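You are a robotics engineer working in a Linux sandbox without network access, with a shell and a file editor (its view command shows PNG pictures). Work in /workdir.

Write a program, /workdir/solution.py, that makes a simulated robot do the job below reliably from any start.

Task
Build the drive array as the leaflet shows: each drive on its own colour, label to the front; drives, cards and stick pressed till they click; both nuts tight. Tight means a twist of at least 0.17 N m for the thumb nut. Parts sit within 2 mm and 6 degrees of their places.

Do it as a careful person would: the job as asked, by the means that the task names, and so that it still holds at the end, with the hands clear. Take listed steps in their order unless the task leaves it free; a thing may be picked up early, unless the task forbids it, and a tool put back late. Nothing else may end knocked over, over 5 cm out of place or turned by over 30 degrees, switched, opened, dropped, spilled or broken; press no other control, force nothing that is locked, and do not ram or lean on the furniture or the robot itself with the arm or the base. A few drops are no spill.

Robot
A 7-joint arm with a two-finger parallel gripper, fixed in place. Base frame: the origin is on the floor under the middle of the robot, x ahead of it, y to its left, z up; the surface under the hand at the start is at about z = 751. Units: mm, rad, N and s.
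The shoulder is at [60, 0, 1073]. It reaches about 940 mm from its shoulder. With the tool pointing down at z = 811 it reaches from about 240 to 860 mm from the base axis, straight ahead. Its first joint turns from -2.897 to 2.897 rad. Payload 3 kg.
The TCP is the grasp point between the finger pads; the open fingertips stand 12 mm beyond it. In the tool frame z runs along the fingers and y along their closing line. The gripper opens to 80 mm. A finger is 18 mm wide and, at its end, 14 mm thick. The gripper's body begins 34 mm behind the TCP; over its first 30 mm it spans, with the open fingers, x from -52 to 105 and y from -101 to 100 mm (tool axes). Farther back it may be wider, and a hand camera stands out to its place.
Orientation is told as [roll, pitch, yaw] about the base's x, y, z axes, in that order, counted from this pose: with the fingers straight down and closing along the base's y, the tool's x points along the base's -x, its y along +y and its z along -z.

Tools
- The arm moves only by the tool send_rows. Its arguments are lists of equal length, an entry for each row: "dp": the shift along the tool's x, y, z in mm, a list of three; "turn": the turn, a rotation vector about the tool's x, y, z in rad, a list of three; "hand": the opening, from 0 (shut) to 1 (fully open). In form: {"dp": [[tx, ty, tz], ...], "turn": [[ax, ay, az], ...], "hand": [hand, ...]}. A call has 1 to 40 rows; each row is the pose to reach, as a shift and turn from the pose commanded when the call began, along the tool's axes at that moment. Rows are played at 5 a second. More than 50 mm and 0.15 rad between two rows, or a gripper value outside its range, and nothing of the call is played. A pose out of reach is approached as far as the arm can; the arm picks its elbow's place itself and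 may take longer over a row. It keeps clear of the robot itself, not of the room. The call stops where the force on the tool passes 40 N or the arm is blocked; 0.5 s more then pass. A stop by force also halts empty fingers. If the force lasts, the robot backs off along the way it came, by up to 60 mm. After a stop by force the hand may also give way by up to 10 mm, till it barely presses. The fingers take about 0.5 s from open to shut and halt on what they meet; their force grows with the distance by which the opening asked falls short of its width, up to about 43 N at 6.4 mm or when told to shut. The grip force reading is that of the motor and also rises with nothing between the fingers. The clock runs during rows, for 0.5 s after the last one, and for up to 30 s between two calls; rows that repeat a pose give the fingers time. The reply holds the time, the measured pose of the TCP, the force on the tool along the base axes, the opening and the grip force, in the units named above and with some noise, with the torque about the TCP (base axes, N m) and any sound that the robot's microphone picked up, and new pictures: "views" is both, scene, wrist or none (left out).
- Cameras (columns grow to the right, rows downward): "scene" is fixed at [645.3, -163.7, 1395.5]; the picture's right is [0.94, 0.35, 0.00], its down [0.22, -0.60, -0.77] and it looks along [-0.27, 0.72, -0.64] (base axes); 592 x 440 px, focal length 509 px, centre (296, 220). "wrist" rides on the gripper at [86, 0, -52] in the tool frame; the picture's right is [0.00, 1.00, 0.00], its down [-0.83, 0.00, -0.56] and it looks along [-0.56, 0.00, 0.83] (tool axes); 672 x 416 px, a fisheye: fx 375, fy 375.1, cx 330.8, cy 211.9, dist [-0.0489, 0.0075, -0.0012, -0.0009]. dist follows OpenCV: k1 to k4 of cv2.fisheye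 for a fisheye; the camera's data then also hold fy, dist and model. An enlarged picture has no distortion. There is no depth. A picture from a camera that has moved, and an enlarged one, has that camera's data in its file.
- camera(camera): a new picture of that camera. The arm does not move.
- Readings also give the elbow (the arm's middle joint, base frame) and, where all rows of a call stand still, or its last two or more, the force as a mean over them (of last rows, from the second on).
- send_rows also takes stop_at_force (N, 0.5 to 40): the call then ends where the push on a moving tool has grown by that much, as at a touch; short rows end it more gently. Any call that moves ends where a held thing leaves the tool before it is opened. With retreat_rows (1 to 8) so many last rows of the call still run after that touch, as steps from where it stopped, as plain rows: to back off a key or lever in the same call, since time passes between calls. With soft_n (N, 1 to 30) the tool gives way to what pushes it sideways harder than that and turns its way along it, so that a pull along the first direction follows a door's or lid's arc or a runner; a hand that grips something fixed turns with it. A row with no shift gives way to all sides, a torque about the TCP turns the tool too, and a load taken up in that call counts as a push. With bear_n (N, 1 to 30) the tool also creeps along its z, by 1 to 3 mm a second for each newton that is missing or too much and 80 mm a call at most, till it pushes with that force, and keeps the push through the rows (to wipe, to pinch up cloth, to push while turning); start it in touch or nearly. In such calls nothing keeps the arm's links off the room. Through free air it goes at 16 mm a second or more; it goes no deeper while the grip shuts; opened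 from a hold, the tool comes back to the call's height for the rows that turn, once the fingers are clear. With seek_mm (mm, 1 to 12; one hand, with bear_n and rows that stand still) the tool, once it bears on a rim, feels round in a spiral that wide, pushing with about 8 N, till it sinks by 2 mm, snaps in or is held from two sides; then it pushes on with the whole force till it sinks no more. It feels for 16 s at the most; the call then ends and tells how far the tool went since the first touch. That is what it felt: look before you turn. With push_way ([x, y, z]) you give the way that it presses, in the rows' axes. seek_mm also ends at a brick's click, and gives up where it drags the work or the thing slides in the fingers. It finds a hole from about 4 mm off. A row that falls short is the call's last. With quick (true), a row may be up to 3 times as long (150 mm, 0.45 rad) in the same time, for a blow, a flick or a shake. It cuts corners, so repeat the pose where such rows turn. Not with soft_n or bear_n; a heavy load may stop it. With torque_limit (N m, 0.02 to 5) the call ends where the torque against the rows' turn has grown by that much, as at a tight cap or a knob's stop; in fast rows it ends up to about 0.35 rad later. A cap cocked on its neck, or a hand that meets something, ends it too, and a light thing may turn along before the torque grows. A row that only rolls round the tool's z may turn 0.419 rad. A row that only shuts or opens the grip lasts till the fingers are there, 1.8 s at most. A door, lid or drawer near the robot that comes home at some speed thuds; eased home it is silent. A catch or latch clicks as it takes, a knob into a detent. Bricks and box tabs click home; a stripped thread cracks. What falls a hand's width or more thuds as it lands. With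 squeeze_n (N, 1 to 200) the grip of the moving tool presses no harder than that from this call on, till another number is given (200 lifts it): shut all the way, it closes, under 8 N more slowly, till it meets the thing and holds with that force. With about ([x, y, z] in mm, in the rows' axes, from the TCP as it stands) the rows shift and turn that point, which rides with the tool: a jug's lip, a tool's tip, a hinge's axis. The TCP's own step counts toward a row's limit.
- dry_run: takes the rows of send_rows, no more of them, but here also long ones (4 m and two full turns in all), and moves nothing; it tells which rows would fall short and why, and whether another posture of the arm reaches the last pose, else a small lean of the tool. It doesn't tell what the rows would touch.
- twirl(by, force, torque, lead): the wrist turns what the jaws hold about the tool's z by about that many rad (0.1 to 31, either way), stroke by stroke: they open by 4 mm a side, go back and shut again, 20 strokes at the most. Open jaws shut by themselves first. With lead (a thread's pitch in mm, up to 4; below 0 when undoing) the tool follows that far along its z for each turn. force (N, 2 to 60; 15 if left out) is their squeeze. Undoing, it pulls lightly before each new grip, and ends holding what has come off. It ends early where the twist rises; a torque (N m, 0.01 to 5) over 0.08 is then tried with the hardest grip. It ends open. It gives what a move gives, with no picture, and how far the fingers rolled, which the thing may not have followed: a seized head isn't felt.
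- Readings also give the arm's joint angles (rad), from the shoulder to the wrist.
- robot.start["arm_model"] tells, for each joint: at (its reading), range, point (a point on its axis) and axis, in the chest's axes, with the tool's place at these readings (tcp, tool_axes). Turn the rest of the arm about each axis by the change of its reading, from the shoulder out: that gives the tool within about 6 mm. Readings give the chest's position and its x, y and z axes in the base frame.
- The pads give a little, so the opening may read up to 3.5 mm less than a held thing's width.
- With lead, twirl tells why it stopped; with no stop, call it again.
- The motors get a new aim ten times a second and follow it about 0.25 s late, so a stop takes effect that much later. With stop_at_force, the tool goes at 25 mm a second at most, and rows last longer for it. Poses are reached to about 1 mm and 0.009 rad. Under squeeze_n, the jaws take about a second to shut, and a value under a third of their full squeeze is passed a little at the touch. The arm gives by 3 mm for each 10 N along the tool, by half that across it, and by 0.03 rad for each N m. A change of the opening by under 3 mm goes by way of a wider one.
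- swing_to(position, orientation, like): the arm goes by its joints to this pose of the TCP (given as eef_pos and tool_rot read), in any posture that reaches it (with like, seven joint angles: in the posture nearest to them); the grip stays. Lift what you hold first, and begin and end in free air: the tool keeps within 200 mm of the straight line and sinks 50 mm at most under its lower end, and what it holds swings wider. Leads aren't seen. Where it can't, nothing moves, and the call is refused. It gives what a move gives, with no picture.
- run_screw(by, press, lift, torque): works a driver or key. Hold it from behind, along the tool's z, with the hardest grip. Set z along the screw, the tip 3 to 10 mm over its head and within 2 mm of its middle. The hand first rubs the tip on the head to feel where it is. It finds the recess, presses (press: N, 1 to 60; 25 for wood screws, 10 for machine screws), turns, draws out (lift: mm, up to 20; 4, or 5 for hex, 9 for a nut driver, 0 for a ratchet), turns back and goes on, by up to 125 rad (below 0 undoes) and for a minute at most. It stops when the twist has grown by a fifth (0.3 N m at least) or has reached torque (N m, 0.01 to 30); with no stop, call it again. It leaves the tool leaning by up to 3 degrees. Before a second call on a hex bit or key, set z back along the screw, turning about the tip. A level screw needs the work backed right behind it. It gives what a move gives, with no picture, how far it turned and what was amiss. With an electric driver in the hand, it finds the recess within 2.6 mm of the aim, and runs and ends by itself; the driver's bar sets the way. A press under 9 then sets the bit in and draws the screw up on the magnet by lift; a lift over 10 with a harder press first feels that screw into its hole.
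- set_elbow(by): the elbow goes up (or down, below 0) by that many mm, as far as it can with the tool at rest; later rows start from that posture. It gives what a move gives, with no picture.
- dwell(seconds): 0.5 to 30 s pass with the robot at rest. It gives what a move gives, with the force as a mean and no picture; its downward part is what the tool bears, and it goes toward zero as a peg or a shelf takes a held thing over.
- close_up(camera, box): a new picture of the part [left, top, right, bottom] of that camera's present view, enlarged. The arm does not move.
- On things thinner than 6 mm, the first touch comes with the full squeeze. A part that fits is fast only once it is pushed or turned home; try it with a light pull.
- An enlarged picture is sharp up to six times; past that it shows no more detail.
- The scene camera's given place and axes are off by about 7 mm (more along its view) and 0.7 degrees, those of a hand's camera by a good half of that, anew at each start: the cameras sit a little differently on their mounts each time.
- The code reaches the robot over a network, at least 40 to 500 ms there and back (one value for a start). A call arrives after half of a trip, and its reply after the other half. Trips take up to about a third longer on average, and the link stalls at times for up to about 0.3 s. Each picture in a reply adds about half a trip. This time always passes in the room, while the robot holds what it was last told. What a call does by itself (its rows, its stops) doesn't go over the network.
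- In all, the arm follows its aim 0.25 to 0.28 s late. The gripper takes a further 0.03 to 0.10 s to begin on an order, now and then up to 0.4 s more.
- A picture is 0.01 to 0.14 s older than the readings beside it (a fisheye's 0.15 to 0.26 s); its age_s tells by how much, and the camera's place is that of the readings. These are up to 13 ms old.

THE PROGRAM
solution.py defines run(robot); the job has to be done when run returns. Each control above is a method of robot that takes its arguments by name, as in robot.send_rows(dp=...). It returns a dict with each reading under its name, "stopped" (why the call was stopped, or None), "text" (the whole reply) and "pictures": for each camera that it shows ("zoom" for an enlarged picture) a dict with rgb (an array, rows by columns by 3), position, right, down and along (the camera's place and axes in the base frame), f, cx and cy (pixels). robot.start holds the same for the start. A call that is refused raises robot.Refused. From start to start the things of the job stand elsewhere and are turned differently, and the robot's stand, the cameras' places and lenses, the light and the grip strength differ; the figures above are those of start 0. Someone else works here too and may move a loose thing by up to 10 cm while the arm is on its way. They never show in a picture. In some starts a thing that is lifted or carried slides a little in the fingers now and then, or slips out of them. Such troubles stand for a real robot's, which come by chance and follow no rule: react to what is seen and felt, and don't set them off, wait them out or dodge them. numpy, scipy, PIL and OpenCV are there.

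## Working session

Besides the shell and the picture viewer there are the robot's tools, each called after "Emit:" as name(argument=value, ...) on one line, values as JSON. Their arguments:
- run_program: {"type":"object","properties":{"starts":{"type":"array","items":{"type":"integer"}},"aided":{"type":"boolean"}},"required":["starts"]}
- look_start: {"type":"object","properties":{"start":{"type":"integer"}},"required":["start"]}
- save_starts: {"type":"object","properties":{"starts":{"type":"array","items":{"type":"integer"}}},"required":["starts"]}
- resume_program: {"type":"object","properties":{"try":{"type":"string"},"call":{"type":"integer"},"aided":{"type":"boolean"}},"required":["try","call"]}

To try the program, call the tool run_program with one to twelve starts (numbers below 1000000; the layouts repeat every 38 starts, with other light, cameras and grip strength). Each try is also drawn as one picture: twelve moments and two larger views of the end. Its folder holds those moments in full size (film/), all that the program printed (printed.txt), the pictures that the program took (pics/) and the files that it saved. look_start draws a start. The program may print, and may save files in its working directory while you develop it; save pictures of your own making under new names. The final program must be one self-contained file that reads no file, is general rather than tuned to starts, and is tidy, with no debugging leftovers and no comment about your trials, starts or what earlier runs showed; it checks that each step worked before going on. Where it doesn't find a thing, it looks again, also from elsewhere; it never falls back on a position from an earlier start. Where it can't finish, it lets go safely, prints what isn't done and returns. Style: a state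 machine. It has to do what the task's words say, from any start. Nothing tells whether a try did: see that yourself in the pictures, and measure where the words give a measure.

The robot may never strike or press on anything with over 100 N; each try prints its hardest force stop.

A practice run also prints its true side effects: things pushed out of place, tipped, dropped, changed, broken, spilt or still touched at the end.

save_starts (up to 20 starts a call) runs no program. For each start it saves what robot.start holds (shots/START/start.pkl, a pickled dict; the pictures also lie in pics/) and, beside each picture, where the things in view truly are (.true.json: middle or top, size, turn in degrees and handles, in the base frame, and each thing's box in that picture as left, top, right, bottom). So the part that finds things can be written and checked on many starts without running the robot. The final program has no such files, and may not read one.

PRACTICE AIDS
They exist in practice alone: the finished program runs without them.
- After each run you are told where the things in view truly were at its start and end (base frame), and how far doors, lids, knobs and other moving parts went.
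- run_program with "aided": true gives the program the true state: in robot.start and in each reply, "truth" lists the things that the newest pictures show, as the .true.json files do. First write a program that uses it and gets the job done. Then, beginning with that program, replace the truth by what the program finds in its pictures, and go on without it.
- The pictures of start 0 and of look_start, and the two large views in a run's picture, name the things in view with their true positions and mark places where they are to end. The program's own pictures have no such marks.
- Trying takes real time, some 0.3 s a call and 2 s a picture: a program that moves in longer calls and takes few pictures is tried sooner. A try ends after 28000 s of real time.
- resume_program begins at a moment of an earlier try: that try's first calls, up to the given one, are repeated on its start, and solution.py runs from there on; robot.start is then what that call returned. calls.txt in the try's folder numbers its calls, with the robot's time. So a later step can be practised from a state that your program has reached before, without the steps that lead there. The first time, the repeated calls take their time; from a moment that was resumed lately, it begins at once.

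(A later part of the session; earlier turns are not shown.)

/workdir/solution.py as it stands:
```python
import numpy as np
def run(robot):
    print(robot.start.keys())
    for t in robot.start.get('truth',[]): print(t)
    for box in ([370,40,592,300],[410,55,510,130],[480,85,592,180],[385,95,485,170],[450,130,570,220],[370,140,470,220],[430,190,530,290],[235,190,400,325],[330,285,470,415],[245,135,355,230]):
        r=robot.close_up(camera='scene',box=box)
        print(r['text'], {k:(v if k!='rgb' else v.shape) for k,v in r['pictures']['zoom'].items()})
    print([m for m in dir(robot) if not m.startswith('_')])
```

View /workdir/runs/004_start5/pics/000_scene.png

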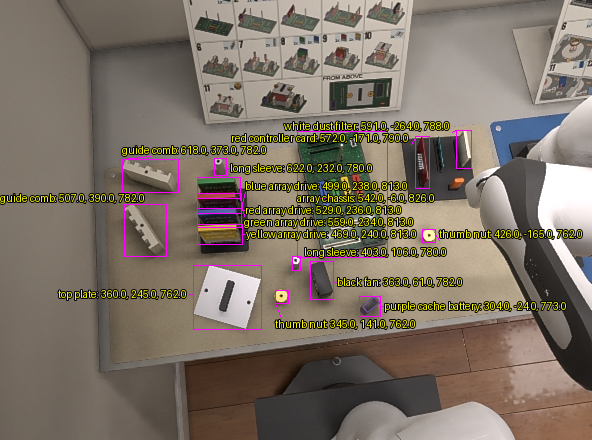

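```bash
cd /workdir; python3 -c "
import json,collections,numpy as np,pickle
for s in range(38):
    T={}
    for c in ('scene','wrist'):
        for t in json.load(open(f'shots/{s}/pics/000_{c}.true.json'))['things']:
            T[(t['name'],tuple(t['centre']))]=t
    ch=[t for t in T.values() if t['name']=='array chassis']
    rd=[t for t in T.values() if t['name']=='red array drive']
    rc=[t for t in T.values() if t['name']=='red controller card']
    f=lambda l:(l[0]['centre'],l[0]['yaw']) if l else None
    print(s,len(T),f(ch),f(rd),f(rc))
names=collections.Counter()
for s in range(38):
    for c in ('scene','wrist'):
        for t in json.load(open(f'shots/{s}/pics/000_{c}.true.json'))['things']:
            names[(t['name'],tuple(t['size']),tuple(t['foot_top_z']),t['tilt'])]+=1
for k in sorted(names): print(k,names[k])
" | cut -c1-200 | head -130
```

```text
0 16 ([462.0, 450.0, 826.0], 50.0) ([353.0, 607.0, 813.0], -61.0) ([597.0, 357.0, 790.0], -45.0)
1 16 ([405.0, 404.0, 826.0], -139.0) ([243.0, 510.0, 813.0], -16.0) ([489.0, 241.0, 790.0], -16.0)
2 16 ([672.0, 93.0, 826.0], -91.0) ([663.0, 320.0, 813.0], -71.0) ([661.0, -81.0, 790.0], -84.0)
3 16 ([362.0, 533.0, 826.0], -44.0) ([245.0, 772.0, 813.0], -36.0) ([532.0, 422.0, 790.0], -44.0)
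4 16 ([403.0, 454.0, 826.0], -47.0) ([303.0, 629.0, 813.0], -45.0) ([534.0, 301.0, 790.0], -61.0)
5 16 ([542.0, -6.0, 826.0], 4.0) ([529.0, 236.0, 813.0], -94.0) ([572.0, -171.0, 790.0], -94.0)
6 16 ([518.0, 106.0, 826.0], -90.0) ([516.0, 326.0, 813.0], -89.0) ([548.0, -66.0, 790.0], -93.0)
7 16 ([519.0, -51.0, 826.0], -84.0) ([527.0, 165.0, 813.0], -102.0) ([525.0, -245.0, 790.0], -99.0)
8 16 ([415.0, 499.0, 826.0], 129.0) ([224.0, 642.0, 813.0], -47.0) ([509.0, 296.0, 790.0], -42.0)
9 16 ([400.0, 394.0, 826.0], 141.0) ([181.0, 569.0, 813.0], -52.0) ([529.0, 249.0, 790.0], -42.0)
10 16 ([384.0, 415.0, 826.0], -45.0) ([264.0, 570.0, 813.0], -41.0) ([523.0, 275.0, 790.0], -52.0)
11 16 ([623.0, 141.0, 826.0], -90.0) ([733.0, 410.0, 813.0], -86.0) ([690.0, -41.0, 790.0], -90.0)
12 16 ([450.0, 363.0, 826.0], -48.0) ([360.0, 570.0, 813.0], -44.0) ([584.0, 245.0, 790.0], -35.0)
13 16 ([303.0, 395.0, 826.0], -116.0) ([237.0, 632.0, 813.0], -16.0) ([488.0, 361.0, 790.0], -47.0)
14 16 ([600.0, 155.0, 826.0], -90.0) ([642.0, 400.0, 813.0], -80.0) ([630.0, -30.0, 790.0], -90.0)
15 16 ([468.0, 468.0, 826.0], -23.0) ([304.0, 652.0, 813.0], -51.0) ([601.0, 320.0, 790.0], -51.0)
16 16 ([344.0, 503.0, 826.0], 25.0) ([251.0, 682.0, 813.0], -51.0) ([474.0, 383.0, 790.0], -56.0)
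17 16 ([416.0, -65.0, 826.0], 5.0) ([538.0, 140.0, 813.0], -105.0) ([525.0, -191.0, 790.0], -96.0)
18 16 ([511.0, 93.0, 826.0], -94.0) ([487.0, 311.0, 813.0], -96.0) ([542.0, -93.0, 790.0], -88.0)
19 16 ([496.0, 427.0, 826.0], -123.0) ([347.0, 648.0, 813.0], -26.0) ([613.0, 348.0, 790.0], -38.0)
20 16 ([529.0, 54.0, 826.0], -83.0) ([629.0, 274.0, 813.0], -90.0) ([606.0, -141.0, 790.0], -92.0)
21 16 ([340.0, 420.0, 826.0], 147.0) ([200.0, 633.0, 813.0], -32.0) ([515.0, 320.0, 790.0], -37.0)
22 16 ([375.0, 392.0, 826.0], -45.0) ([243.0, 532.0, 813.0], -49.0) ([508.0, 258.0, 790.0], -27.0)
23 16 ([362.0, -339.0, 826.0], 137.0) ([635.0, -259.0, 813.0], -127.0) ([314.0, -515.0, 790.0], -125.0)
24 16 ([436.0, 502.0, 826.0], 62.0) ([269.0, 711.0, 813.0], -52.0) ([601.0, 389.0, 790.0], -49.0)
25 16 ([462.0, 19.0, 826.0], -116.0) ([517.0, 249.0, 813.0], -79.0) ([561.0, -170.0, 790.0], -94.0)
26 16 ([324.0, 485.0, 826.0], -47.0) ([202.0, 666.0, 813.0], -44.0) ([487.0, 363.0, 790.0], -49.0)
27 16 ([592.0, 166.0, 826.0], -91.0) ([623.0, 365.0, 813.0], -89.0) ([552.0, -11.0, 790.0], -90.0)
28 16 ([427.0, 403.0, 826.0], 56.0) ([234.0, 591.0, 813.0], -52.0) ([564.0, 308.0, 790.0], -54.0)
29 16 ([494.0, 446.0, 826.0], -25.0) ([284.0, 571.0, 813.0], -43.0) ([615.0, 299.0, 790.0], -51.0)
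30 16 ([478.0, 390.0, 826.0], 36.0) ([357.0, 556.0, 813.0], -62.0) ([646.0, 299.0, 790.0], -47.0)
31 16 ([461.0, 396.0, 826.0], 125.0) ([341.0, 584.0, 813.0], -57.0) ([636.0, 308.0, 790.0], -48.0)
32 16 ([473.0, 6.0, 826.0], -89.0) ([524.0, 201.0, 813.0], -90.0) ([488.0, -187.0, 790.0], -93.0)
33 16 ([499.0, 535.0, 826.0], -110.0) ([333.0, 746.0, 813.0], -42.0) ([626.0, 412.0, 790.0], -43.0)
34 16 ([306.0, 487.0, 826.0], -157.0) ([144.0, 733.0, 813.0], -72.0) ([442.0, 374.0, 790.0], -41.0)
35 16 ([381.0, 425.0, 826.0], 47.0) ([266.0, 565.0, 813.0], -20.0) ([477.0, 262.0, 790.0], -46.0)
36 16 ([458.0, 465.0, 826.0], -34.0) ([303.0, 623.0, 813.0], -49.0) ([604.0, 363.0, 790.0], -43.0)
37 16 ([330.0, 484.0, 826.0], -49.0) ([180.0, 647.0, 813.0], -60.0) ([439.0, 337.0, 790.0], -41.0)
('array chassis', (250.0, 132.0, 148.0), (752.0, 900.0), 0) 76
('black fan', (25.0, 60.0, 60.0), (752.0, 812.0), 0) 76
('blue array drive', (70.0, 10.0, 110.0), (758.0, 868.0), 0) 76
('green array drive', (70.0, 10.0, 110.0), (758.0, 868.0), 0) 76
('guide comb', (20.0, 96.0, 60.0), (752.0, 812.0), 0) 152
('long sleeve', (15.0, 15.0, 57.0), (749.0, 809.0), 10) 2
('long sleeve', (15.0, 15.0, 57.0), (750.0, 809.0), 9) 2
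('long sleeve', (15.0, 15.0, 57.0), (752.0, 809.0), 0) 148
('purple cache battery', (18.0, 34.0, 42.0), (752.0, 794.0), 0) 76
('red array drive', (70.0, 10.0, 110.0), (758.0, 868.0), 0) 76
('red controller card', (10.0, 92.0, 64.0), (758.0, 822.0), 2) 76
('teal memory module', (4.0, 68.0, 30.0), (758.0, 788.0), 0) 4
('thumb nut', (24.0, 24.0, 20.0), (752.0, 772.0), 0) 148
('top plate', (106.0, 100.0, 20.0), (752.0, 772.0), 0) 76
('white dust filter', (6.0, 60.0, 60.0), (758.0, 818.0), 0) 76
('yellow array drive', (70.0, 10.0, 110.0), (758.0, 868.0), 0) 76
```

```bash
cd /workdir; cat > lib0.py <<'EOF'
import numpy as np, pickle, time
from scipy.spatial.transform import Rotation as Rot
np.set_printoptions(precision=2, suppress=True, linewidth=200)
R0=np.diag([-1.,1.,-1.])
def rot_of(rpy): return Rot.from_euler('xyz',rpy).as_matrix()@R0
def rpy_of(R): return Rot.from_matrix(R@R0).as_euler('xyz')
def down(yaw,pitch=0,roll=0): return rot_of([roll,pitch,yaw])
class Arm:
    def __init__(s,robot):
        s.r=robot; s.take(robot.start); s.cp=s.p.copy(); s.cR=s.R.copy(); s.hand=s.last['opening']/80; s.log=[]
    def take(s,r):
        s.last=r; s.p=np.array(r['eef_pos'],float); s.R=rot_of(r['tool_rot']); s.q=np.array(r['joint angles'])
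    def rows(s,poses,hand=None,**kw):
        if hand is not None: s.hand=hand
        dp=[(s.cR.T@(p-s.cp)).tolist() for p,R in poses]
        tn=[Rot.from_matrix(s.cR.T@R).as_rotvec().tolist() for p,R in poses]
        r=s.r.send_rows(dp=dp,turn=tn,hand=[s.hand]*len(dp),**kw)
        s.take(r)
        if r['stopped']:
            print('STOP',r['stopped']); s.cp,s.cR=s.p.copy(),s.R.copy()
        else: s.cp,s.cR=np.array(poses[-1][0],float),poses[-1][1]
        return r
    def move(s,p,R=None,hand=None,step=45,**kw):
        p=np.array(p,float); R=s.cR if R is None else R
        rv=Rot.from_matrix(s.cR.T@R).as_rotvec()
        n=int(max(1,np.ceil(np.linalg.norm(p-s.cp)/step),np.ceil(np.linalg.norm(rv)/0.14)))
        poses=[(s.cp+(p-s.cp)*k/n,s.cR@Rot.from_rotvec(rv*k/n).as_matrix()) for k in range(1,n+1)]
        for i in range(0,n,40):
            r=s.rows(poses[i:i+40],hand,**kw)
        return r
    def err(s): return s.p-s.cp, Rot.from_matrix(s.R@s.cR.T).as_rotvec()*1000
    def shot(s,tag,box=None,camera='wrist'):
        r=s.r.camera(camera=camera) if box is None else s.r.close_up(camera=camera,box=[int(b) for b in box])
        pic=list(r['pictures'].values())[0]
        s.log.append(dict(tag=tag,pic=pic,p=s.p.copy(),R=s.R.copy(),truth=r.get('truth'),opening=s.last['opening']))
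        return pic
    def save(s,name='log.pkl'): pickle.dump(s.log,open(name,'wb'))
CAMP=np.array([86,0,-52.]); CAMZ=np.array([-0.56,0,0.83]); CAMZ/=np.linalg.norm(CAMZ)
def look_pose(target,dist,R):
    return np.array(target,float)-R@(CAMP+CAMZ*dist)
EOF
cat lib0.py > solution.py; cat >> solution.py <<'EOF'
def run(robot):
    a=Arm(robot)
    t0=time.time()
    r=a.move([450,120,1100],down(0)); print(r['text']); print(a.err(), r.keys(), time.time()-t0)
    r=a.move([520,120,1080],down(0,-0.5)); print(a.err(),a.q, time.time()-t0)
    a.shot('leaflet')
    print(time.time()-t0)
    for y in (20,140,260):
        for x in (120,260,400):
            a.shot('z',[x,y-20,x+180,y+110])
    print(time.time()-t0)
    # chassis from straight above
    for k,(yaw,d) in enumerate([(0,330),(1.57,330),(-1.57,330)]):
        R=down(yaw,0.593)
        a.move(a.cp*[1,1,0]+[0,0,1080])
        r=a.move(look_pose([542,-6,760],d,R),R); print(a.err(),a.q)
        a.shot('chassis')
        a.shot('chassis',[170,52,490,372])
    a.save()
EOF
```

```text
(no output)
```

Emit:
run_program(starts=[5], aided=true)

```text
start 5: the program ran to its end; ended at 21 s after 24 calls; force stops 0; side effects: none; picture: runs/005_start5/film.png
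truly, at the start (base frame, mm): array chassis middle [542.0, -6.0, 826.0], turned 4.0 degrees; guide comb middle [507.0, 390.0, 782.0], turned -62.0 degrees; long sleeve middle [622.0, 232.0, 780.0], turned -97.0 degrees; guide comb middle [618.0, 373.0, 782.0], turned 154.0 degrees; long sleeve middle [403.0, 106.0, 780.0], turned -97.0 degrees; top plate middle [360.0, 245.0, 762.0], turned 67.0 degrees; black fan middle [363.0, 61.0, 782.0], turned -81.0 degrees; white dust filter middle [591.0, -264.0, 788.0], turned -94.0 degrees; purple cache battery middle [304.0, -24.0, 773.0], turned -148.0 degrees; red array drive middle [529.0, 236.0, 813.0], turned -94.0 degrees; yellow array drive middle [469.0, 240.0, 813.0], turned -94.0 degrees; green array drive middle [559.0, 234.0, 813.0], turned -94.0 degrees; blue array drive middle [499.0, 238.0, 813.0], turned -94.0 degrees; thumb nut middle [345.0, 141.0, 762.0], turned 180.0 degrees; thumb nut middle [426.0, -165.0, 762.0], turned -2.0 degrees; red controller card middle [572.0, -171.0, 790.0], turned -94.0 degrees
truly, at the end (base frame, mm): array chassis middle [542.0, -6.0, 826.0], turned 4.0 degrees; guide comb middle [507.0, 390.0, 782.0], turned -62.0 degrees; long sleeve middle [622.0, 232.0, 780.0], turned -97.0 degrees; guide comb middle [618.0, 373.0, 782.0], turned 154.0 degrees; long sleeve middle [403.0, 106.0, 780.0], turned -97.0 degrees; top plate middle [360.0, 245.0, 762.0], turned 67.0 degrees; black fan middle [363.0, 61.0, 782.0], turned -81.0 degrees; white dust filter middle [591.0, -264.0, 788.0], turned -94.0 degrees; purple cache battery middle [304.0, -24.0, 773.0], turned -148.0 degrees; red array drive middle [529.0, 236.0, 813.0], turned -94.0 degrees; yellow array drive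 middle [469.0, 240.0, 813.0], turned -94.0 degrees; green array drive middle [559.0, 234.0, 813.0], turned -94.0 degrees; blue array drive middle [499.0, 238.0, 813.0], turned -94.0 degrees; thumb nut middle [345.0, 141.0, 762.0], turned 180.0 degrees; thumb nut middle [426.0, -165.0, 762.0], turned -2.0 degrees; red controller card middle [572.0, -171.0, 790.0], turned -94.0 degrees
t: 2.4
eef_pos: [450.3, 119.8, 1099.4]
tool_rot: [-0.004, 0.0, 0.0]
contact_force: [-0.2, -0.5, 0.0]
wrist_torque: [0.04, 0.03, 0.03]
opening: 80.0
grip_force: 0.1
joint angles: [0.63, -0.468, -0.298, 2.45, -0.148, 1.148, 0.424]
elbow: [14.1, -61.7, 1388.5]
joints allow a turn about the tool's z of: [1.745, -4.887]
chest position: [-0.0, -0.1, 1072.9]
chest axes: [[1.0, 0.0001, -0.0001], [-0.0001, 1.0, 0.0001], [0.0001, -0.0001, 1.0]]
(array([ 0.3, -0.2, -0.6]), array([-4., -0., -0.])) dict_keys(['stopped', 'text', 't', 'eef_pos', 'tool_rot', 'contact_force', 'wrist_torque', 'opening', 'grip_force', 'joint angles', 'elbow', "joints allow a turn about the tool's z of", 'chest position', 'chest axes', 'truth', 'pictures']) 1.0999021530151367
(array([ 0. , -0.3, -0.6]), array([ 1.76,  3.  , -2.04])) [ 0.47 -0.41 -0.22  2.63 -0.47  0.47  0.62] 1.551055669784546
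3.0872557163238525
11.084244728088379
(array([-0.48, -0.8 ,  0.78]), array([ 2.49, -3.  ,  0.33])) [ 0.47  0.42 -0.55  1.71  0.16  1.66 -0.15]
(array([ 0.37,  0.72, -0.02]), array([2.99, 3.33, 3.77])) [ 0.61 -0.   -0.35  2.29 -0.64  1.12 -0.95]
(array([-0.03, -0.42, -0.02]), array([4.  , 2.49, 0.68])) [ 0.37  0.01 -0.66  2.27  0.64  1.14  0.92]
```

```bash
cd /workdir; ls runs/005_start5 runs/005_start5/pics | head -60; cat > mont.py <<'EOF'
import cv2,glob,sys,numpy as np
def mont(ims,cols,out,labels=None):
    h=max(i.shape[0] for i in ims); w=max(i.shape[1] for i in ims)
    rows=(len(ims)+cols-1)//cols
    M=np.zeros((rows*h,cols*w,3),np.uint8)
    for k,i in enumerate(ims):
        y,x=(k//cols)*h,(k%cols)*w
        M[y:y+i.shape[0],x:x+i.shape[1]]=i
        if labels: cv2.putText(M,str(labels[k]),(x+5,y+18),0,0.6,(0,255,255),2)
    cv2.imwrite(out,M)
if __name__=='__main__':
    run=glob.glob(f'runs/{sys.argv[1]}_*')[0]; cols=int(sys.argv[2])
    idx=[]
    for a in sys.argv[3:]:
        if '-' in a: l,h=a.split('-'); idx+=list(range(int(l),int(h)+1))
        else: idx.append(int(a))
    fs=[f for i in idx for f in sorted(glob.glob(f'{run}/pics/{i:03d}_*.png'))]
    mont([cv2.imread(f) for f in fs],cols,'tmp/a.jpg',[f.split('/')[-1][:-4] for f in fs])
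EOF
python3 mont.py 005 3 1-10
```

```text
runs/005_start5:
calls.txt
film
film.png
log.pkl
pics
printed.txt
solution.py

runs/005_start5/pics:
000_scene.json
000_scene.png
000_wrist.json
000_wrist.png
003_wrist.json
003_wrist.png
004_zoom.json
004_zoom.png
005_zoom.json
005_zoom.png
006_zoom.json
006_zoom.png
007_zoom.json
007_zoom.png
008_zoom.json
008_zoom.png
010_zoom.json
010_zoom.png
011_zoom.json
011_zoom.png
012_zoom.json
012_zoom.png
013_zoom.json
013_zoom.png
016_wrist.json
016_wrist.png
017_zoom.json
017_zoom.png
021_wrist.json
021_wrist.png
022_zoom.json
022_zoom.png
026_wrist.json
026_wrist.png
027_zoom.json
027_zoom.png
```

View /workdir/tmp/a.jpg

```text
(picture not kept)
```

```bash
cd /workdir; python3 mont.py 005 2 17 22 27 21; cat runs/005_start5/pics/022_zoom.json runs/005_start5/pics/021_wrist.json
```

```text
{"position": [542.6, -7.6, 1090.2], "right": [-1.0, 0.0007, 0.0018], "down": [0.0008, 1.0, 0.0103], "along": [-0.0018, 0.0103, -1.0], "f": 673.6, "cx": 337.8, "cy": 335.7, "age_s": 0.233}{"position": [542.7, -7.4, 1090.1], "right": [-1.0, -0.0008, 0.002], "down": [-0.0008, 1.0, 0.0099], "along": [-0.002, 0.0099, -1.0], "f": 375.0, "cx": 330.8, "cy": 211.9, "fy": 375.1, "dist": [-0.0489, 0.0075, -0.0012, -0.0009], "model": "fisheye", "age_s": 0.224}
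```

View /workdir/tmp/a.jpg

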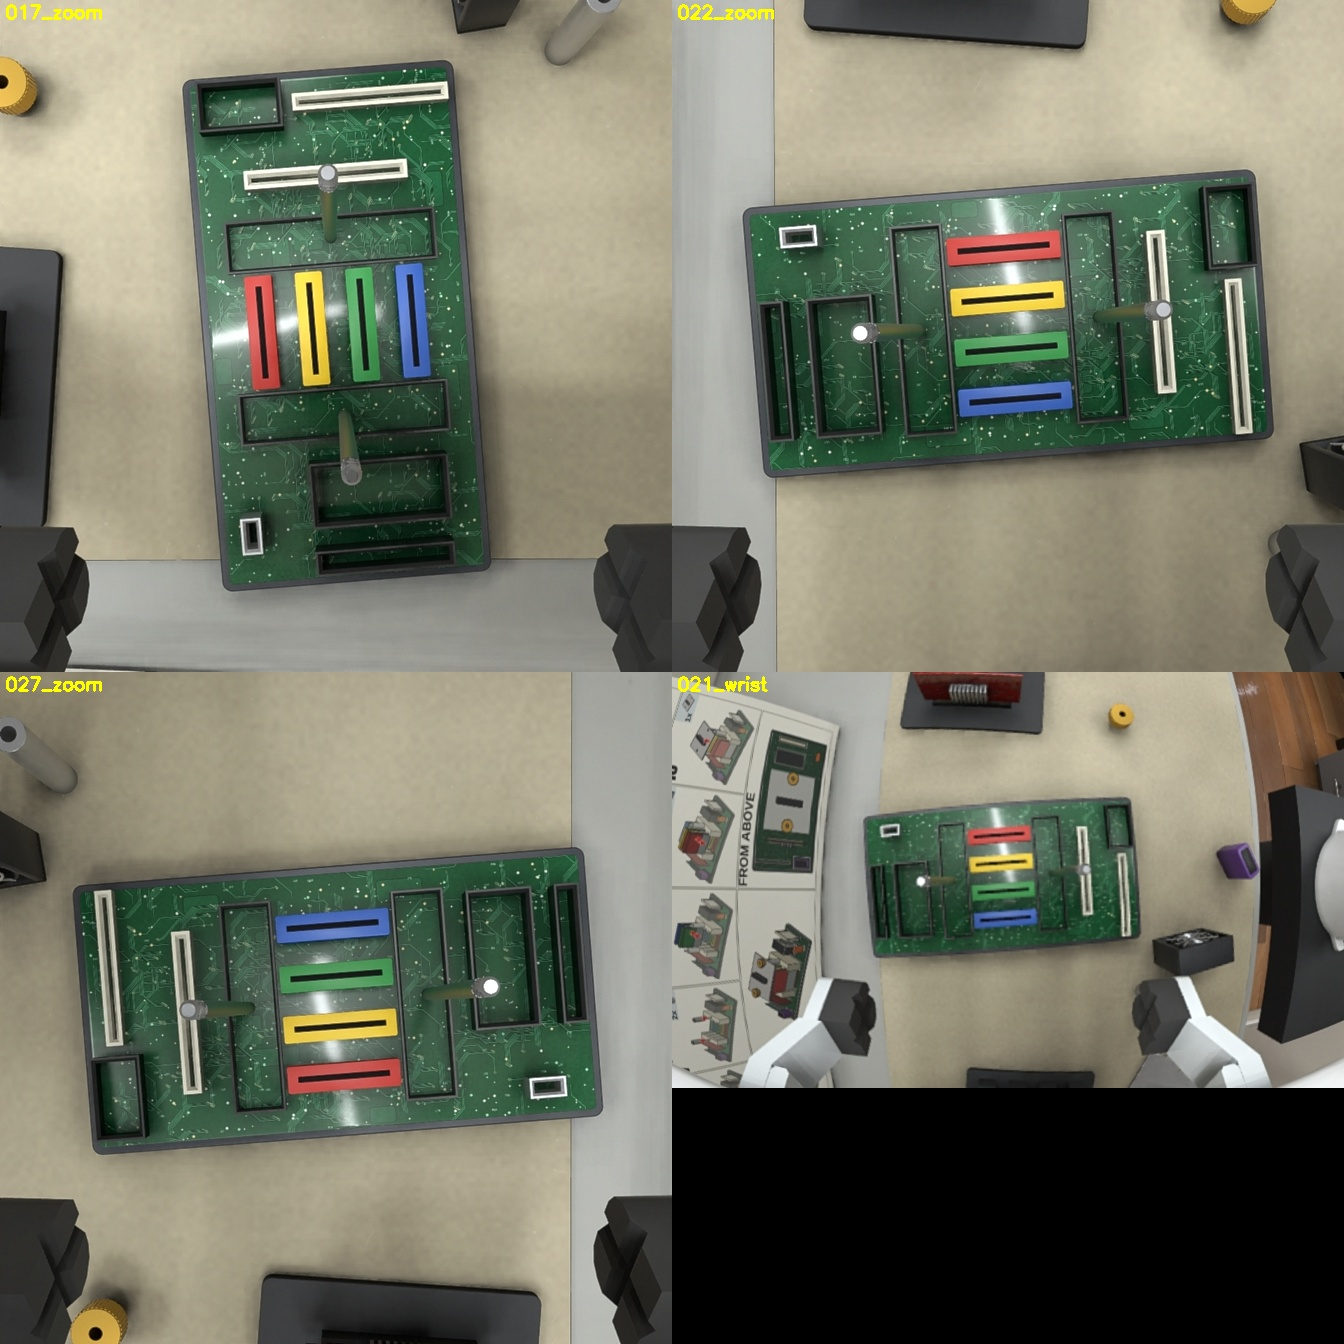

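```bash
cd /workdir; cat >> lib0.py <<'EOF'
def fish_px(a,P):
    c=a.p+a.R@CAMP
    ax=np.array([[0,1,0],[-CAMZ[2],0,CAMZ[0]],CAMZ])
    v=ax@(a.R.T@(np.array(P,float)-c))
    th=np.arctan2(np.hypot(v[0],v[1]),v[2]); k=[-0.0489,0.0075,-0.0012,-0.0009]
    td=th*(1+k[0]*th**2+k[1]*th**4+k[2]*th**6+k[3]*th**8)
    return np.array([330.8,211.9])+375*td*v[:2]/max(1e-9,np.hypot(v[0],v[1])), np.linalg.norm(v)
def zoom_at(a,tag,P,rad):
    u,d=fish_px(a,P); h=max(40,375*np.arctan(rad/d))
    return a.shot(tag,[max(0,u[0]-h),max(0,u[1]-h),min(672,u[0]+h),min(416,u[1]+h)])
def scene_zoom(a,tag,P,rad):
    c=a.r.start['pictures']['scene']; v=np.array([c['right'],c['down'],c['along']])@(np.array(P)-c['position'])
    u=v[:2]/v[2]*c['f']+[c['cx'],c['cy']]; h=rad/v[2]*c['f']
    return a.shot(tag,[max(0,u[0]-h),max(0,u[1]-h*.75),min(592,u[0]+h),min(440,u[1]+h*.75)],'scene')
EOF
cat lib0.py > solution.py; cat >> solution.py <<'EOF'
def run(robot):
    a=Arm(robot)
    a.move([450,0,1100],down(0))
    def view(tag,P,d,yaw,pitch,roll,rad,zmin=945):
        R=down(yaw,pitch,roll)
        p=look_pose(P,d,R)
        while min(p[2],(p+R@CAMP)[2])<zmin:
            d+=10; p=look_pose(P,d,R)
        a.move([a.cp[0],a.cp[1],max(a.cp[2],1000)],step=50)
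        a.move([p[0],p[1],max(p[2],1000)],R)
        a.move(p,R)
        a.rows([(a.cp,a.cR)]*2)
        print(tag,d,a.err(),a.q)
        if isinstance(rad,list):
            for Q,rr in rad: zoom_at(a,tag,Q,rr)
        else: zoom_at(a,tag,P,rad)
    C=np.array([542,-6,762.]); ex=np.array([np.cos(.07),np.sin(.07),0])
    for yaw,pitch,roll,d in [(0,0,0,300),(1.57,0,0,300),(-1.57,0,0,300),(-2.6,0.1,0,300),(-1.57,0.593,0,260),(0,0.593,0,300),(1.57,0.593,0.3,280),(0.7,-0.2,0,330),(-0.8,-0.2,0,330),(0,0.9,-0.3,300)]:
        view('chassis',C,d,yaw,pitch,roll,[(C,140),(C-ex*75,70),(C+ex*75,70)])
    for name,P,rad in [('holder',[580,-220,775],95),('rack',[514,237,830],85),('comb',[507,390,790],65),('plate',[360,245,760],80),('fan',[363,61,782],50),('battery',[304,-24,775],35),('nut',[426,-165,762],25),('sleeve',[403,106,780],40)]:
        for yaw,pitch in [(0,0.593),(1.4,-0.1),(-1.57,-0.1),(0,-0.1)]:
            view(name,P,200,yaw,pitch,0,rad)
    a.save()
EOF
```

```text
(no output)
```

Emit:
run_program(starts=[5], aided=true)

```text
start 5: the program ran to its end; ended at 276 s after 231 calls; force stops 1, the hardest at 40 N; side effects: none; picture: runs/006_start5/film.png
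truly, at the start (base frame, mm): array chassis middle [542.0, -6.0, 826.0], turned 4.0 degrees; guide comb middle [507.0, 390.0, 782.0], turned -62.0 degrees; long sleeve middle [622.0, 232.0, 780.0], turned -97.0 degrees; guide comb middle [618.0, 373.0, 782.0], turned 154.0 degrees; long sleeve middle [403.0, 106.0, 780.0], turned -97.0 degrees; top plate middle [360.0, 245.0, 762.0], turned 67.0 degrees; black fan middle [363.0, 61.0, 782.0], turned -81.0 degrees; white dust filter middle [591.0, -264.0, 788.0], turned -94.0 degrees; purple cache battery middle [304.0, -24.0, 773.0], turned -148.0 degrees; red array drive middle [529.0, 236.0, 813.0], turned -94.0 degrees; yellow array drive middle [469.0, 240.0, 813.0], turned -94.0 degrees; green array drive middle [559.0, 234.0, 813.0], turned -94.0 degrees; blue array drive middle [499.0, 238.0, 813.0], turned -94.0 degrees; thumb nut middle [345.0, 141.0, 762.0], turned 180.0 degrees; thumb nut middle [426.0, -165.0, 762.0], turned -2.0 degrees; red controller card middle [572.0, -171.0, 790.0], turned -94.0 degrees
truly, at the end (base frame, mm): array chassis middle [542.0, -6.0, 826.0], turned 4.0 degrees; guide comb middle [507.0, 390.0, 782.0], turned -62.0 degrees; long sleeve middle [622.0, 232.0, 780.0], turned -97.0 degrees; guide comb middle [618.0, 373.0, 782.0], turned 154.0 degrees; long sleeve middle [403.0, 106.0, 780.0], turned -97.0 degrees; top plate middle [360.0, 245.0, 762.0], turned 67.0 degrees; black fan middle [363.0, 61.0, 782.0], turned -81.0 degrees; white dust filter middle [591.0, -264.0, 788.0], turned -94.0 degrees; purple cache battery middle [304.0, -24.0, 773.0], turned -148.0 degrees; red array drive middle [529.0, 236.0, 813.0], turned -94.0 degrees; yellow array drive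 middle [469.0, 240.0, 813.0], turned -94.0 degrees; green array drive middle [559.0, 234.0, 813.0], turned -94.0 degrees; blue array drive middle [499.0, 238.0, 813.0], turned -94.0 degrees; thumb nut middle [345.0, 141.0, 762.0], turned 180.0 degrees; thumb nut middle [426.0, -165.0, 762.0], turned -2.0 degrees; red controller card middle [572.0, -171.0, 790.0], turned -94.0 degrees
5  1.59  2.15  1.04  1.13  0.1 ]
STOP stopped in row 1: the arm was blocked; the commanded pose is now the measured one
plate 280 (array([-0.6 ,  0.4 ,  0.18]), array([-3.32, -1.  ,  2.23])) [-1.28 -0.7   1.66  2.19  0.77  1.64 -0.07]
plate 300 (array([-0.73,  0.55,  0.46]), array([-0.31,  4.09,  0.4 ])) [-0.29 -0.76  0.87  2.92  0.85  0.92 -1.56]
plate 300 (array([-0.22, -0.52,  0.26]), array([ 2.  , -1.99,  3.2 ])) [-0.67 -0.83  1.5   2.4   0.87  1.11  1.81]
plate 300 (array([0.32, 0.2 , 0.26]), array([ 1.99, -1.  , -3.8 ])) [ 0.22 -0.76  0.87  2.95  0.69  0.8   0.45]
fan 260 (array([-0.42, -0.1 ,  0.38]), array([ 0.,  0., -1.])) [-0.25 -0.05  0.38  2.43  0.09  1.35  0.08]
fan 270 (array([-0.99,  0.15,  0.53]), array([-1.97,  0.34,  1.  ])) [-0.03 -0.65 -0.09  3.03  0.06  0.75 -1.55]
fan 270 (array([-0.53, -0.24,  0.63]), array([-1.  ,  1.99, -3.2 ])) [-0.42 -0.71  1.    2.82  0.64  0.91  1.57]
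fan 270 (array([ 3.14,  3.2 , 52.33]), array([ -1.89,   6.03, -35.19])) [ 1.25 -1.72 -0.94  3.04 -1.04  1.75  1.18]
battery 270 (array([-0.31,  0.3 , 52.58]), array([ -3.98,   9.07, -30.19])) [ 1.38 -1.25 -1.24  2.48 -0.68  1.93  0.86]
battery 280 (array([-2.9 ,  3.25, 53.84]), array([ -5.94,   6.2 , -34.52])) [ 0.54 -1.58 -1.01  2.93 -0.95  1.65 -1.  ]
battery 280 (array([ 3.37,  1.57, 52.54]), array([ -2.85,   9.  , -34.91])) [ 0.12 -0.92  0.22  3.    0.09  1.08  1.81]
battery 280 (array([ 21.83,  22.9 , 107.14]), array([  -4.91,   12.14, -361.66])) [ 0.8  -1.72 -0.53  3.03 -0.63  1.78  1.09]
nut 280 (array([-45.1 , -56.1 , 105.18]), array([  -9.79,   11.03, -360.12])) [ 1.31 -1.05 -1.39  1.97 -0.71  2.04  0.59]
nut 300 (array([-75.33, -29.95, 106.16]), array([  -6.22,   15.1 , -363.86])) [ 0.67 -1.42 -1.11  2.42 -1.04  1.71 -1.  ]
nut 300 (array([ -6.12, -47.82, 105.56]), array([  -7.41,   15.56, -360.46])) [ 0.27 -0.56 -0.49  2.59 -0.4   1.12  1.96]
nut 300 (array([-35.38,  -6.2 , 106.96]), array([  -7.25,   10.51, -359.85])) [ 0.3  -1.33 -0.8   2.83 -0.81  1.47  0.44]
sleeve 260 (array([ 52.88, -65.3 , 103.68]), array([  -6.61,   14.51, -358.79])) [ 1.11  0.12 -1.14  2.02  0.27  1.66  0.24]
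sleeve 280 (array([ 25.2 , -40.35, 104.84]), array([ -11.74,   11.78, -362.35])) [ 0.94 -1.02 -0.92  2.65 -0.72  1.28 -0.5 ]
sleeve 280 (array([ 86.77, -56.53, 102.04]), array([ -12.72,   14.48, -359.28])) [-0.59 -0.36  0.87  2.34  0.2   1.11  2.07]
sleeve 280 (array([ 61.63, -20.7 , 103.54]), array([  -9.14,   16.98, -359.1 ])) [-0.05 -0.78  0.33  2.79  0.2   1.04  0.46]
```

```bash
cd /workdir; head -32 runs/006_start5/printed.txt | cut -c1-220
```

```text
chassis 300 (array([-0.11, -0.7 ,  0.21]), array([0., 0., 0.])) [ 0.51 -0.31 -0.55  2.68 -0.24  0.74  0.15]
chassis 300 (array([ 0.67, -0.11, -0.19]), array([ 3.  ,  1.99, -3.  ])) [ 0.86 -0.01 -1.04  2.4  -0.01  0.75 -1.74]
chassis 300 (array([ 0.67, -0.09,  0.01]), array([ 0.,  0., -1.])) [ 0.61 -0.02 -0.45  2.4  -0.01  0.75  1.74]
chassis 300 (array([0.49, 0.47, 1.43]), array([-0.,  0., -1.])) [-1.68 -0.72  1.62  2.23  0.95  1.02  2.  ]
chassis 280 (array([ 0.07, -0.3 , -0.32]), array([ 0.01, -4.15,  1.21])) [-1.55  0.29  1.3   2.34  0.38  0.91  1.07]
chassis 300 (array([ 0.71, -1.  ,  0.18]), array([ 1.66, -1.  ,  0.88])) [-0.9   0.73  1.11  1.71 -0.48  1.71  0.38]
chassis 290 (array([0.29, 0.25, 0.26]), array([-1.  ,  1.66, -2.12])) [-0.78  0.83  1.26  1.82 -1.04  1.81 -0.69]
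chassis 330 (array([ 0.05, -0.11,  0.54]), array([-3.43,  1.03, -0.39])) [-2.22  1.13  1.82  2.71 -1.11  1.08 -0.24]
chassis 330 (array([-0.83,  0.32,  0.04]), array([ 4.2 , -0.03, -2.41])) [-2.02  0.47  2.27  2.72 -0.78  0.8   1.66]
chassis 310 (array([-0.38, -0.38,  0.92]), array([-0.62,  0.  , -1.22])) [-2.52 -1.11  2.26  0.99  0.32  2.16 -0.34]
holder 270 (array([0.69, 0.1 , 0.28]), array([0., 0., 2.])) [-2.77 -0.96  2.1   1.36  0.46  1.75 -0.68]
holder 280 (array([-0.5 ,  0.95,  0.74]), array([-0.34, -1.96, -0.2 ])) [-2.69 -0.6   2.01  1.97  0.73  1.07 -2.44]
holder 280 (array([ 0.07, -0.23, -0.06]), array([-3.  ,  1.99,  0.8 ])) [-1.98 -1.14  1.57  2.17  1.14  1.25  0.62]
holder 280 (array([-0.17,  0.1 , -0.36]), array([-1.99,  1.  , -2.2 ])) [-2.02 -0.68  1.52  2.41  0.98  0.93 -1.15]
rack 210 (array([ 0.56, -0.1 , -0.12]), array([-1.66,  1.  , -2.88])) [-1.86 -0.97  1.88  1.62  0.87  1.87 -0.15]
rack 210 (array([0.19, 0.15, 0.17]), array([-0.,  0., -0.])) [-1.18 -0.56  1.55  2.39  0.86  0.91 -1.61]
rack 210 (array([ 1.03, -0.48,  0.17]), array([-1.  , -1.99, -3.8 ])) [-1.22 -1.24  1.53  2.11  1.16  1.42  1.41]
rack 210 (array([0.08, 0.2 , 0.77]), array([3.98, 2.  , 0.4 ])) [-0.99 -0.97  1.48  2.43  1.12  1.09 -0.22]
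STOP stopped in row 5: the arm was blocked; the commanded pose is now the measured one
STOP stopped in row 2: the arm was blocked (forearm on something outside); the commanded pose is now the measured one
comb 250 (array([0.1, 0. , 0.1]), array([ 1.66, -0.01, -1.11])) [-1.9  -1.    2.02  1.28  0.99  1.96  0.18]
STOP stopped in row 1: the arm was blocked; the commanded pose is now the measured one
STOP stopped in row 3: the arm was blocked; the commanded pose is now the measured one
comb 260 (array([ 0.12,  0.25, -0.18]), array([-4.93,  0.84,  3.  ])) [-1.18 -0.59  1.74  2.24  0.87  0.93 -1.38]
STOP stopped in row 12: the arm was blocked; the commanded pose is now the measured one
STOP stopped in row 2: the arm was blocked (forearm on something outside); the commanded pose is now the measured one
comb 260 (array([ 0.6, -0.3, -0.5]), array([0., 0., 0.])) [-1.11 -0.94  1.59  2.03  0.99  1.2   0.06]
STOP stopped in row 2: the arm was blocked; the commanded pose is now the measured one
STOP stopped in row 2: the force on the tool passed its limit at 40 N (the readings are from after the stop); the commanded pose is now the measured one
comb 260 (array([0.2, 0.2, 0.2]), array([0.99, 0.  , 0.1 ])) [-0.98 -0.95  1.59  2.15  1.04  1.13  0.1 ]
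STOP stopped in row 1: the arm was blocked; the commanded pose is now the measured one
plate 280 (array([-0.6 ,  0.4 ,  0.18]), array([-3.32, -1.  ,  2.23])) [-1.28 -0.7   1.66  2.19  0.77  1.64 -0.07]
```

View /workdir/runs/006_start5/film.png

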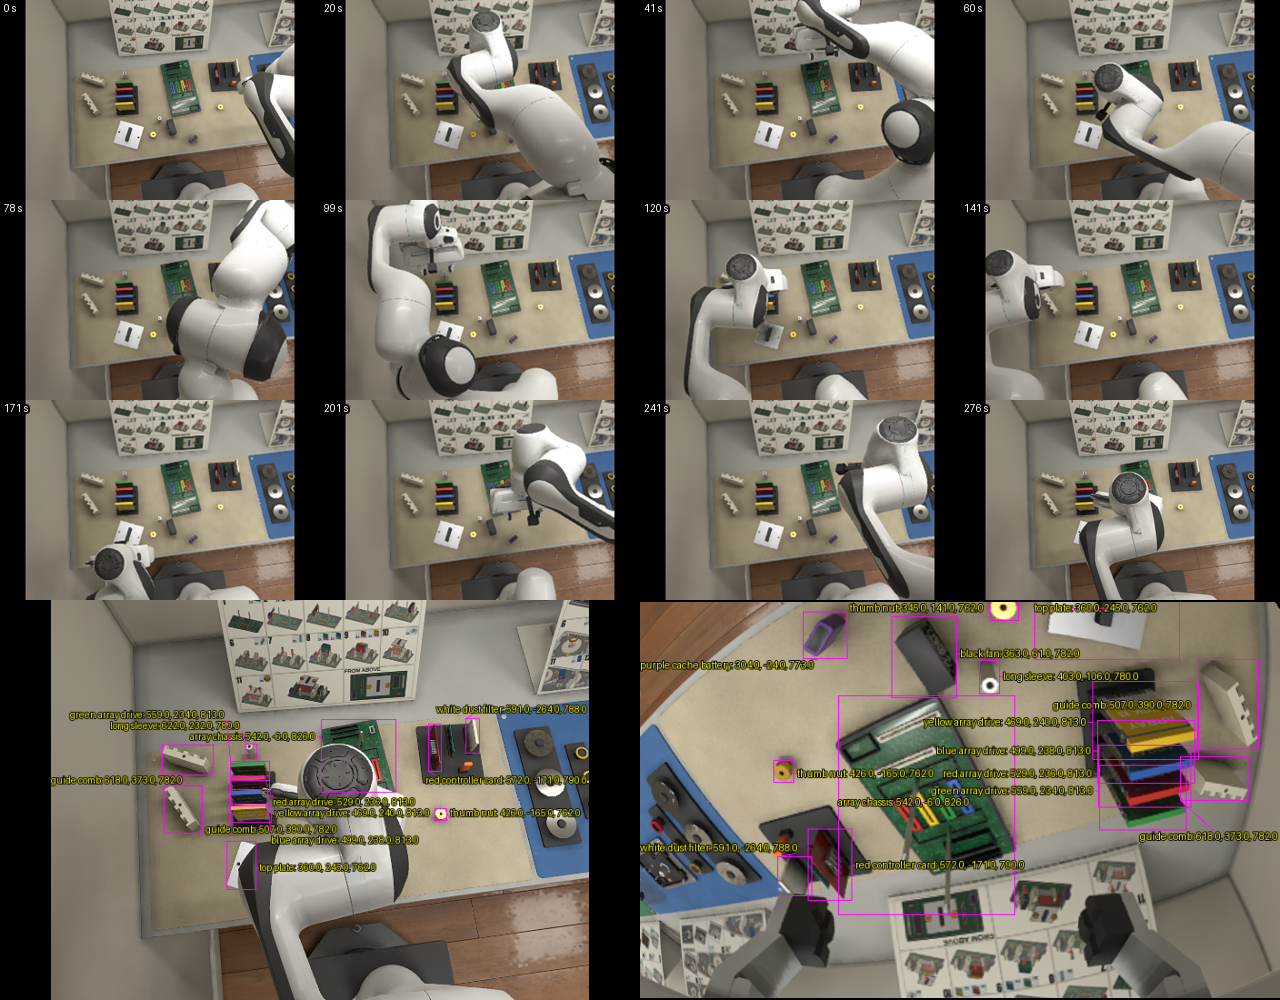

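```bash
cd /workdir; cat > ba.py <<'EOF'
import pickle,sys,numpy as np,cv2,itertools
from scipy.optimize import least_squares
from scipy.spatial.transform import Rotation as Rot
np.set_printoptions(precision=3,suppress=True,linewidth=200)
L=pickle.load(open('runs/006_start5/log.pkl','rb'))
V=[l for l in L if l['tag']=='chassis']
def A(p): return np.array([p['right'],p['down'],p['along']])
# camera place in tool
for l in V[::3]:
    p=l['pic']; print(l['R'].T@(p['position']-l['p']), p['f'], p['rgb'].shape)
def cam(l,x):
    p=l['pic']; R=l['R']
    dR=R@Rot.from_rotvec(x[3:6]/1000).as_matrix()@R.T
    return p['position']+R@x[:3], A(p)@dR.T
def ortho(l,x,z,c,half,res):
    C,M=cam(l,x); p=l['pic']
    g=np.arange(-half,half,res); X,Y=np.meshgrid(c[0]+g,c[1]-g)
    v=(np.stack([X,Y,np.full_like(X,z)],-1)-C)@M.T
    u=(v[...,0]/v[...,2]*p['f']+p['cx']-.5).astype('f4'); w=(v[...,1]/v[...,2]*p['f']+p['cy']-.5).astype('f4')
    return cv2.remap(p['rgb'],u,w,cv2.INTER_LINEAR),u+.5,w+.5
if __name__=='__main__':
    sift=cv2.SIFT_create(3000,contrastThreshold=0.02)
    F=[]
    for l in V:
        o,u,w=ortho(l,np.zeros(6),761,[542,-6],140,0.25)
        g=o[...,1]; hsv=cv2.cvtColor(o,cv2.COLOR_RGB2HSV)
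        m=cv2.GaussianBlur(((hsv[...,0]>55)&(hsv[...,0]<85)&(hsv[...,1]>60)).astype('f4'),(0,0),8)>0.85
        kp,de=sift.detectAndCompute(g,m.astype('u1'))
        pt=np.array([k.pt for k in kp],'f4')
        uv=np.stack([cv2.remap(a,pt[:,:1],pt[:,1:],cv2.INTER_LINEAR)[:,0] for a in (u,w)],1)
        F.append((pt,de,uv))
    M=[]
    for i,j in itertools.combinations(range(len(V)),2):
        if i//3==j//3: continue
        mm=cv2.BFMatcher().knnMatch(F[i][1],F[j][1],k=2)
        g=[(m.queryIdx,m.trainIdx) for m,n in mm if m.distance<0.6*n.distance]
        if len(g)<20: continue
        g=np.array(g); H,inl=cv2.findHomography(F[i][0][g[:,0]],F[j][0][g[:,1]],cv2.RANSAC,1.0)
        g=g[inl[:,0]>0][:60]
        if len(g)>=15: M.append((i,j,F[i][2][g[:,0]],F[j][2][g[:,1]]))
    print(len(M))
    def hit(l,x,uv,z,e=None):
        C,Mx=cam(l,x); p=l['pic']
        d=np.c_[(uv[:,0]-p['cx'])/p['f'],(uv[:,1]-p['cy'])/p['f'],np.ones(len(uv))]@Mx
        return (C+d*((z-C[2])/d[:,2])[:,None])[:,:2]
    def res(x): return np.concatenate([(hit(V[i],x,a,x[6])-hit(V[j],x,b,x[6])).ravel() for i,j,a,b in M])
    s=least_squares(res,np.r_[np.zeros(6),761],loss='soft_l1',f_scale=0.3)
    print(s.x,np.std(res(s.x)),np.std(res(np.r_[np.zeros(6),761])))
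    np.save('tmp/cal006.npy',s.x)
    off=[[] for _ in V]
    for i,j,a,b in M:
        d=np.median(hit(V[i],s.x,a,s.x[6])-hit(V[j],s.x,b,s.x[6]),0); off[i].append(d); off[j].append(-d)
    for i,o in enumerate(off): print(i,np.mean(o,0) if o else None)
EOF
python3 ba.py
```

```text
[ 86.3  -0.8 -52.3] 654.2 (672, 672, 3)
[ 86.944  -0.227 -52.062] 651.1 (672, 672, 3)
[ 85.8    -0.017 -52.3  ] 653.7 (672, 672, 3)
[ 86.392   0.666 -51.935] 656.5 (672, 672, 3)
[ 86.077   0.164 -52.571] 598.8 (672, 672, 3)
[ 86.522  -0.61  -52.324] 651.1 (672, 672, 3)
[ 87.306  -0.123 -51.651] 627.8 (672, 672, 3)
[ 86.676  -0.807 -52.377] 734.1 (672, 672, 3)
[ 85.825  -0.939 -51.905] 730.5 (672, 672, 3)
[ 86.424  -1.014 -52.075] 679.7 (672, 672, 3)
254
[ -0.517  -1.642  -2.533  -4.591  -4.646  -5.437 766.387] 0.22817936766575728 2.4939056300186198
0 [-0.06  -0.029]
1 [-0.048 -0.021]
2 [-0.052  0.002]
3 [0.119 0.123]
4 [0.024 0.16 ]
5 [0.162 0.04 ]
6 [-0.089  0.023]
7 [-0.071  0.016]
8 [-0.113  0.153]
9 [ 0.135 -0.122]
10 [ 0.133 -0.044]
11 [ 0.144 -0.014]
12 [ 0.183 -0.104]
13 [ 0.114 -0.062]
14 [ 0.09  -0.033]
15 [0.118 0.11 ]
16 [0.206 0.164]
17 [0.138 0.056]
18 [-0.095 -0.083]
19 [-0.147 -0.109]
20 [-0.046 -0.203]
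21 [ 0.204 -0.048]
22 [0.205 0.017]
23 [0.315 0.061]
24 [-0.427 -0.117]
25 [-0.408 -0.032]
26 [-0.729 -0.07 ]
27 [0.067 0.192]
28 [-0.073 -0.009]
29 [0.012 0.048]
```

```bash
cd /workdir; cat > t1.py <<'EOF'
import pickle,numpy as np
from lib0 import *
np.set_printoptions(precision=4)
L=pickle.load(open('runs/006_start5/log.pkl','rb'))
A=np.vstack([np.c_[l['R'],np.eye(3)] for l in L]); y=np.concatenate([l['pic']['position']-l['p'] for l in L])
x=np.linalg.lstsq(A,y,rcond=None)[0]; print(x,np.std(A@x-y), np.abs(A@x-y).max())
D=[]
for s in range(38):
    d=pickle.load(open(f'shots/{s}/start.pkl','rb')); p=d['pictures']['wrist']; R=rot_of(d['tool_rot'])
    m=d['arm_model']
    D.append(np.r_[R.T@(p['position']-d['eef_pos']), R.T@p['right'],R.T@p['along'], np.array(d['eef_pos'])-m['tcp']-[0,0,1073]])
    if s<6: print(D[-1],p['cx'],p['cy'],p['fy'],p['dist'])
D=np.array(D); print(D.mean(0)); print(D.std(0))
EOF
python3 t1.py
```

```text
[ 86.3863  -0.0354 -51.8736   0.188   -0.7363   0.3349] 0.17754114255329104 0.4596364016046124
[ 86.8      0.1    -51.9     -0.0006   1.       0.0011  -0.5616  -0.0012   0.8273   0.1     -0.1      0.    ] 330.8 211.9 375.1 [-0.0489  0.0075 -0.0012 -0.0009]
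[ 86.2      0.3    -52.5      0.       1.      -0.0003  -0.5636   0.0003   0.8261   0.1      0.1     -0.2   ] 330.8 211.9 375.1 [-0.0489  0.0075 -0.0012 -0.0009]
[ 86.8      0.6    -52.      -0.0005   1.       0.0007  -0.5629  -0.0009   0.8265   0.       0.       0.2   ] 330.8 211.9 375.1 [-0.0489  0.0075 -0.0012 -0.0009]
[ 86.6      0.5    -52.       0.0002   1.       0.      -0.562    0.0001   0.8272   0.1      0.       0.1   ] 330.8 211.9 375.1 [-0.0489  0.0075 -0.0012 -0.0009]
[ 86.8      0.6    -52.2      0.0006   1.       0.0017  -0.5626  -0.0011   0.8267   0.      -0.1      0.    ] 330.8 211.9 375.1 [-0.0489  0.0075 -0.0012 -0.0009]
[ 86.1012  -0.5278 -52.1     -0.0021   1.      -0.0019  -0.562    0.0003   0.8271   0.1      0.1      0.    ] 330.8 211.9 375.1 [-0.0489  0.0075 -0.0012 -0.0009]
[ 86.3922   0.0409 -52.156    0.       1.      -0.0001  -0.5624   0.0001   0.8269   0.0053  -0.0132   0.0263]
[0.4461 0.4643 0.1464 0.001  0.     0.0009 0.0009 0.0009 0.0006 0.1169 0.0978 0.0965]
```

```bash
cd /workdir; cat > geo.py <<'EOF'
import pickle,numpy as np,cv2
from scipy.spatial.transform import Rotation as Rot
from scipy.optimize import least_squares
from mont import mont
np.set_printoptions(precision=2,suppress=True,linewidth=200)
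class View:
    def __init__(s,l,x):
        p=l['pic']; R=l['R']; dR=R@Rot.from_rotvec(x[3:6]/1000).as_matrix()@R.T
        s.C=p['position']+R@x[:3]; s.M=np.array([p['right'],p['down'],p['along']])@dR.T
        s.f=p['f']; s.c=np.array([p['cx'],p['cy']])-.5; s.rgb=p['rgb']; s.tag=l['tag']
    def px(s,P):
        v=(P-s.C)@s.M.T; return v[...,:2]/v[...,2:]*s.f+s.c
    def ray(s,u): return np.r_[(np.array(u)-s.c)/s.f,1]@s.M
def Rz(a): return np.array([[np.cos(a),-np.sin(a),0],[np.sin(a),np.cos(a),0],[0,0,1]])
def plane(v,o,ex,ey,xr,yr,res,grid=10):
    gx=np.arange(xr[0],xr[1],res); gy=np.arange(yr[1],yr[0],-res); X,Y=np.meshgrid(gx,gy)
    u=v.px(np.array(o)+X[...,None]*ex+Y[...,None]*ey).astype('f4')
    im=cv2.remap(v.rgb,u[...,0],u[...,1],cv2.INTER_CUBIC)[...,::-1].copy()
    im=(255*(im/255.)**0.7).astype('u1')
    if grid:
        for x in np.arange(np.ceil(xr[0]/grid)*grid,xr[1],grid):
            i=int(round((x-xr[0])/res)); cv2.putText(im,str(int(x)),(i-10,10),0,0.35,(0,255,255),1)
            for y in np.arange(np.ceil(yr[0]/grid)*grid,yr[1],grid):
                j=int(round((yr[1]-y)/res)); cv2.drawMarker(im,(i,j),(255,0,255),cv2.MARKER_CROSS,5)
        for y in np.arange(np.ceil(yr[0]/grid)*grid,yr[1],grid): cv2.putText(im,str(int(y)),(0,int((yr[1]-y)/res)+4),0,0.35,(0,255,255),1)
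    return im
def load(run='006_start5',cal='tmp/cal006.npy'):
    x=np.load(cal); return [View(l,x) for l in pickle.load(open(f'runs/{run}/log.pkl','rb'))]
def tri(obs):
    A=np.zeros((3,3)); b=np.zeros(3)
    for v,u in obs:
        d=v.ray(u); d/=np.linalg.norm(d); M=np.eye(3)-np.outer(d,d); A+=M; b+=M@v.C
    return np.linalg.solve(A,b)
EOF
python3 -c "
from geo import *
V=load(); R=Rz(np.radians(4.1))
a=plane(V[16],[542,-6,772],R[:,0],R[:,1],(-130,0),(-70,70),0.15)
b=plane(V[17],[542,-6,772],R[:,0],R[:,1],(0,130),(-70,70),0.15)
mont([a,b],2,'tmp/a.jpg')
"
```

```text
(no output)
```

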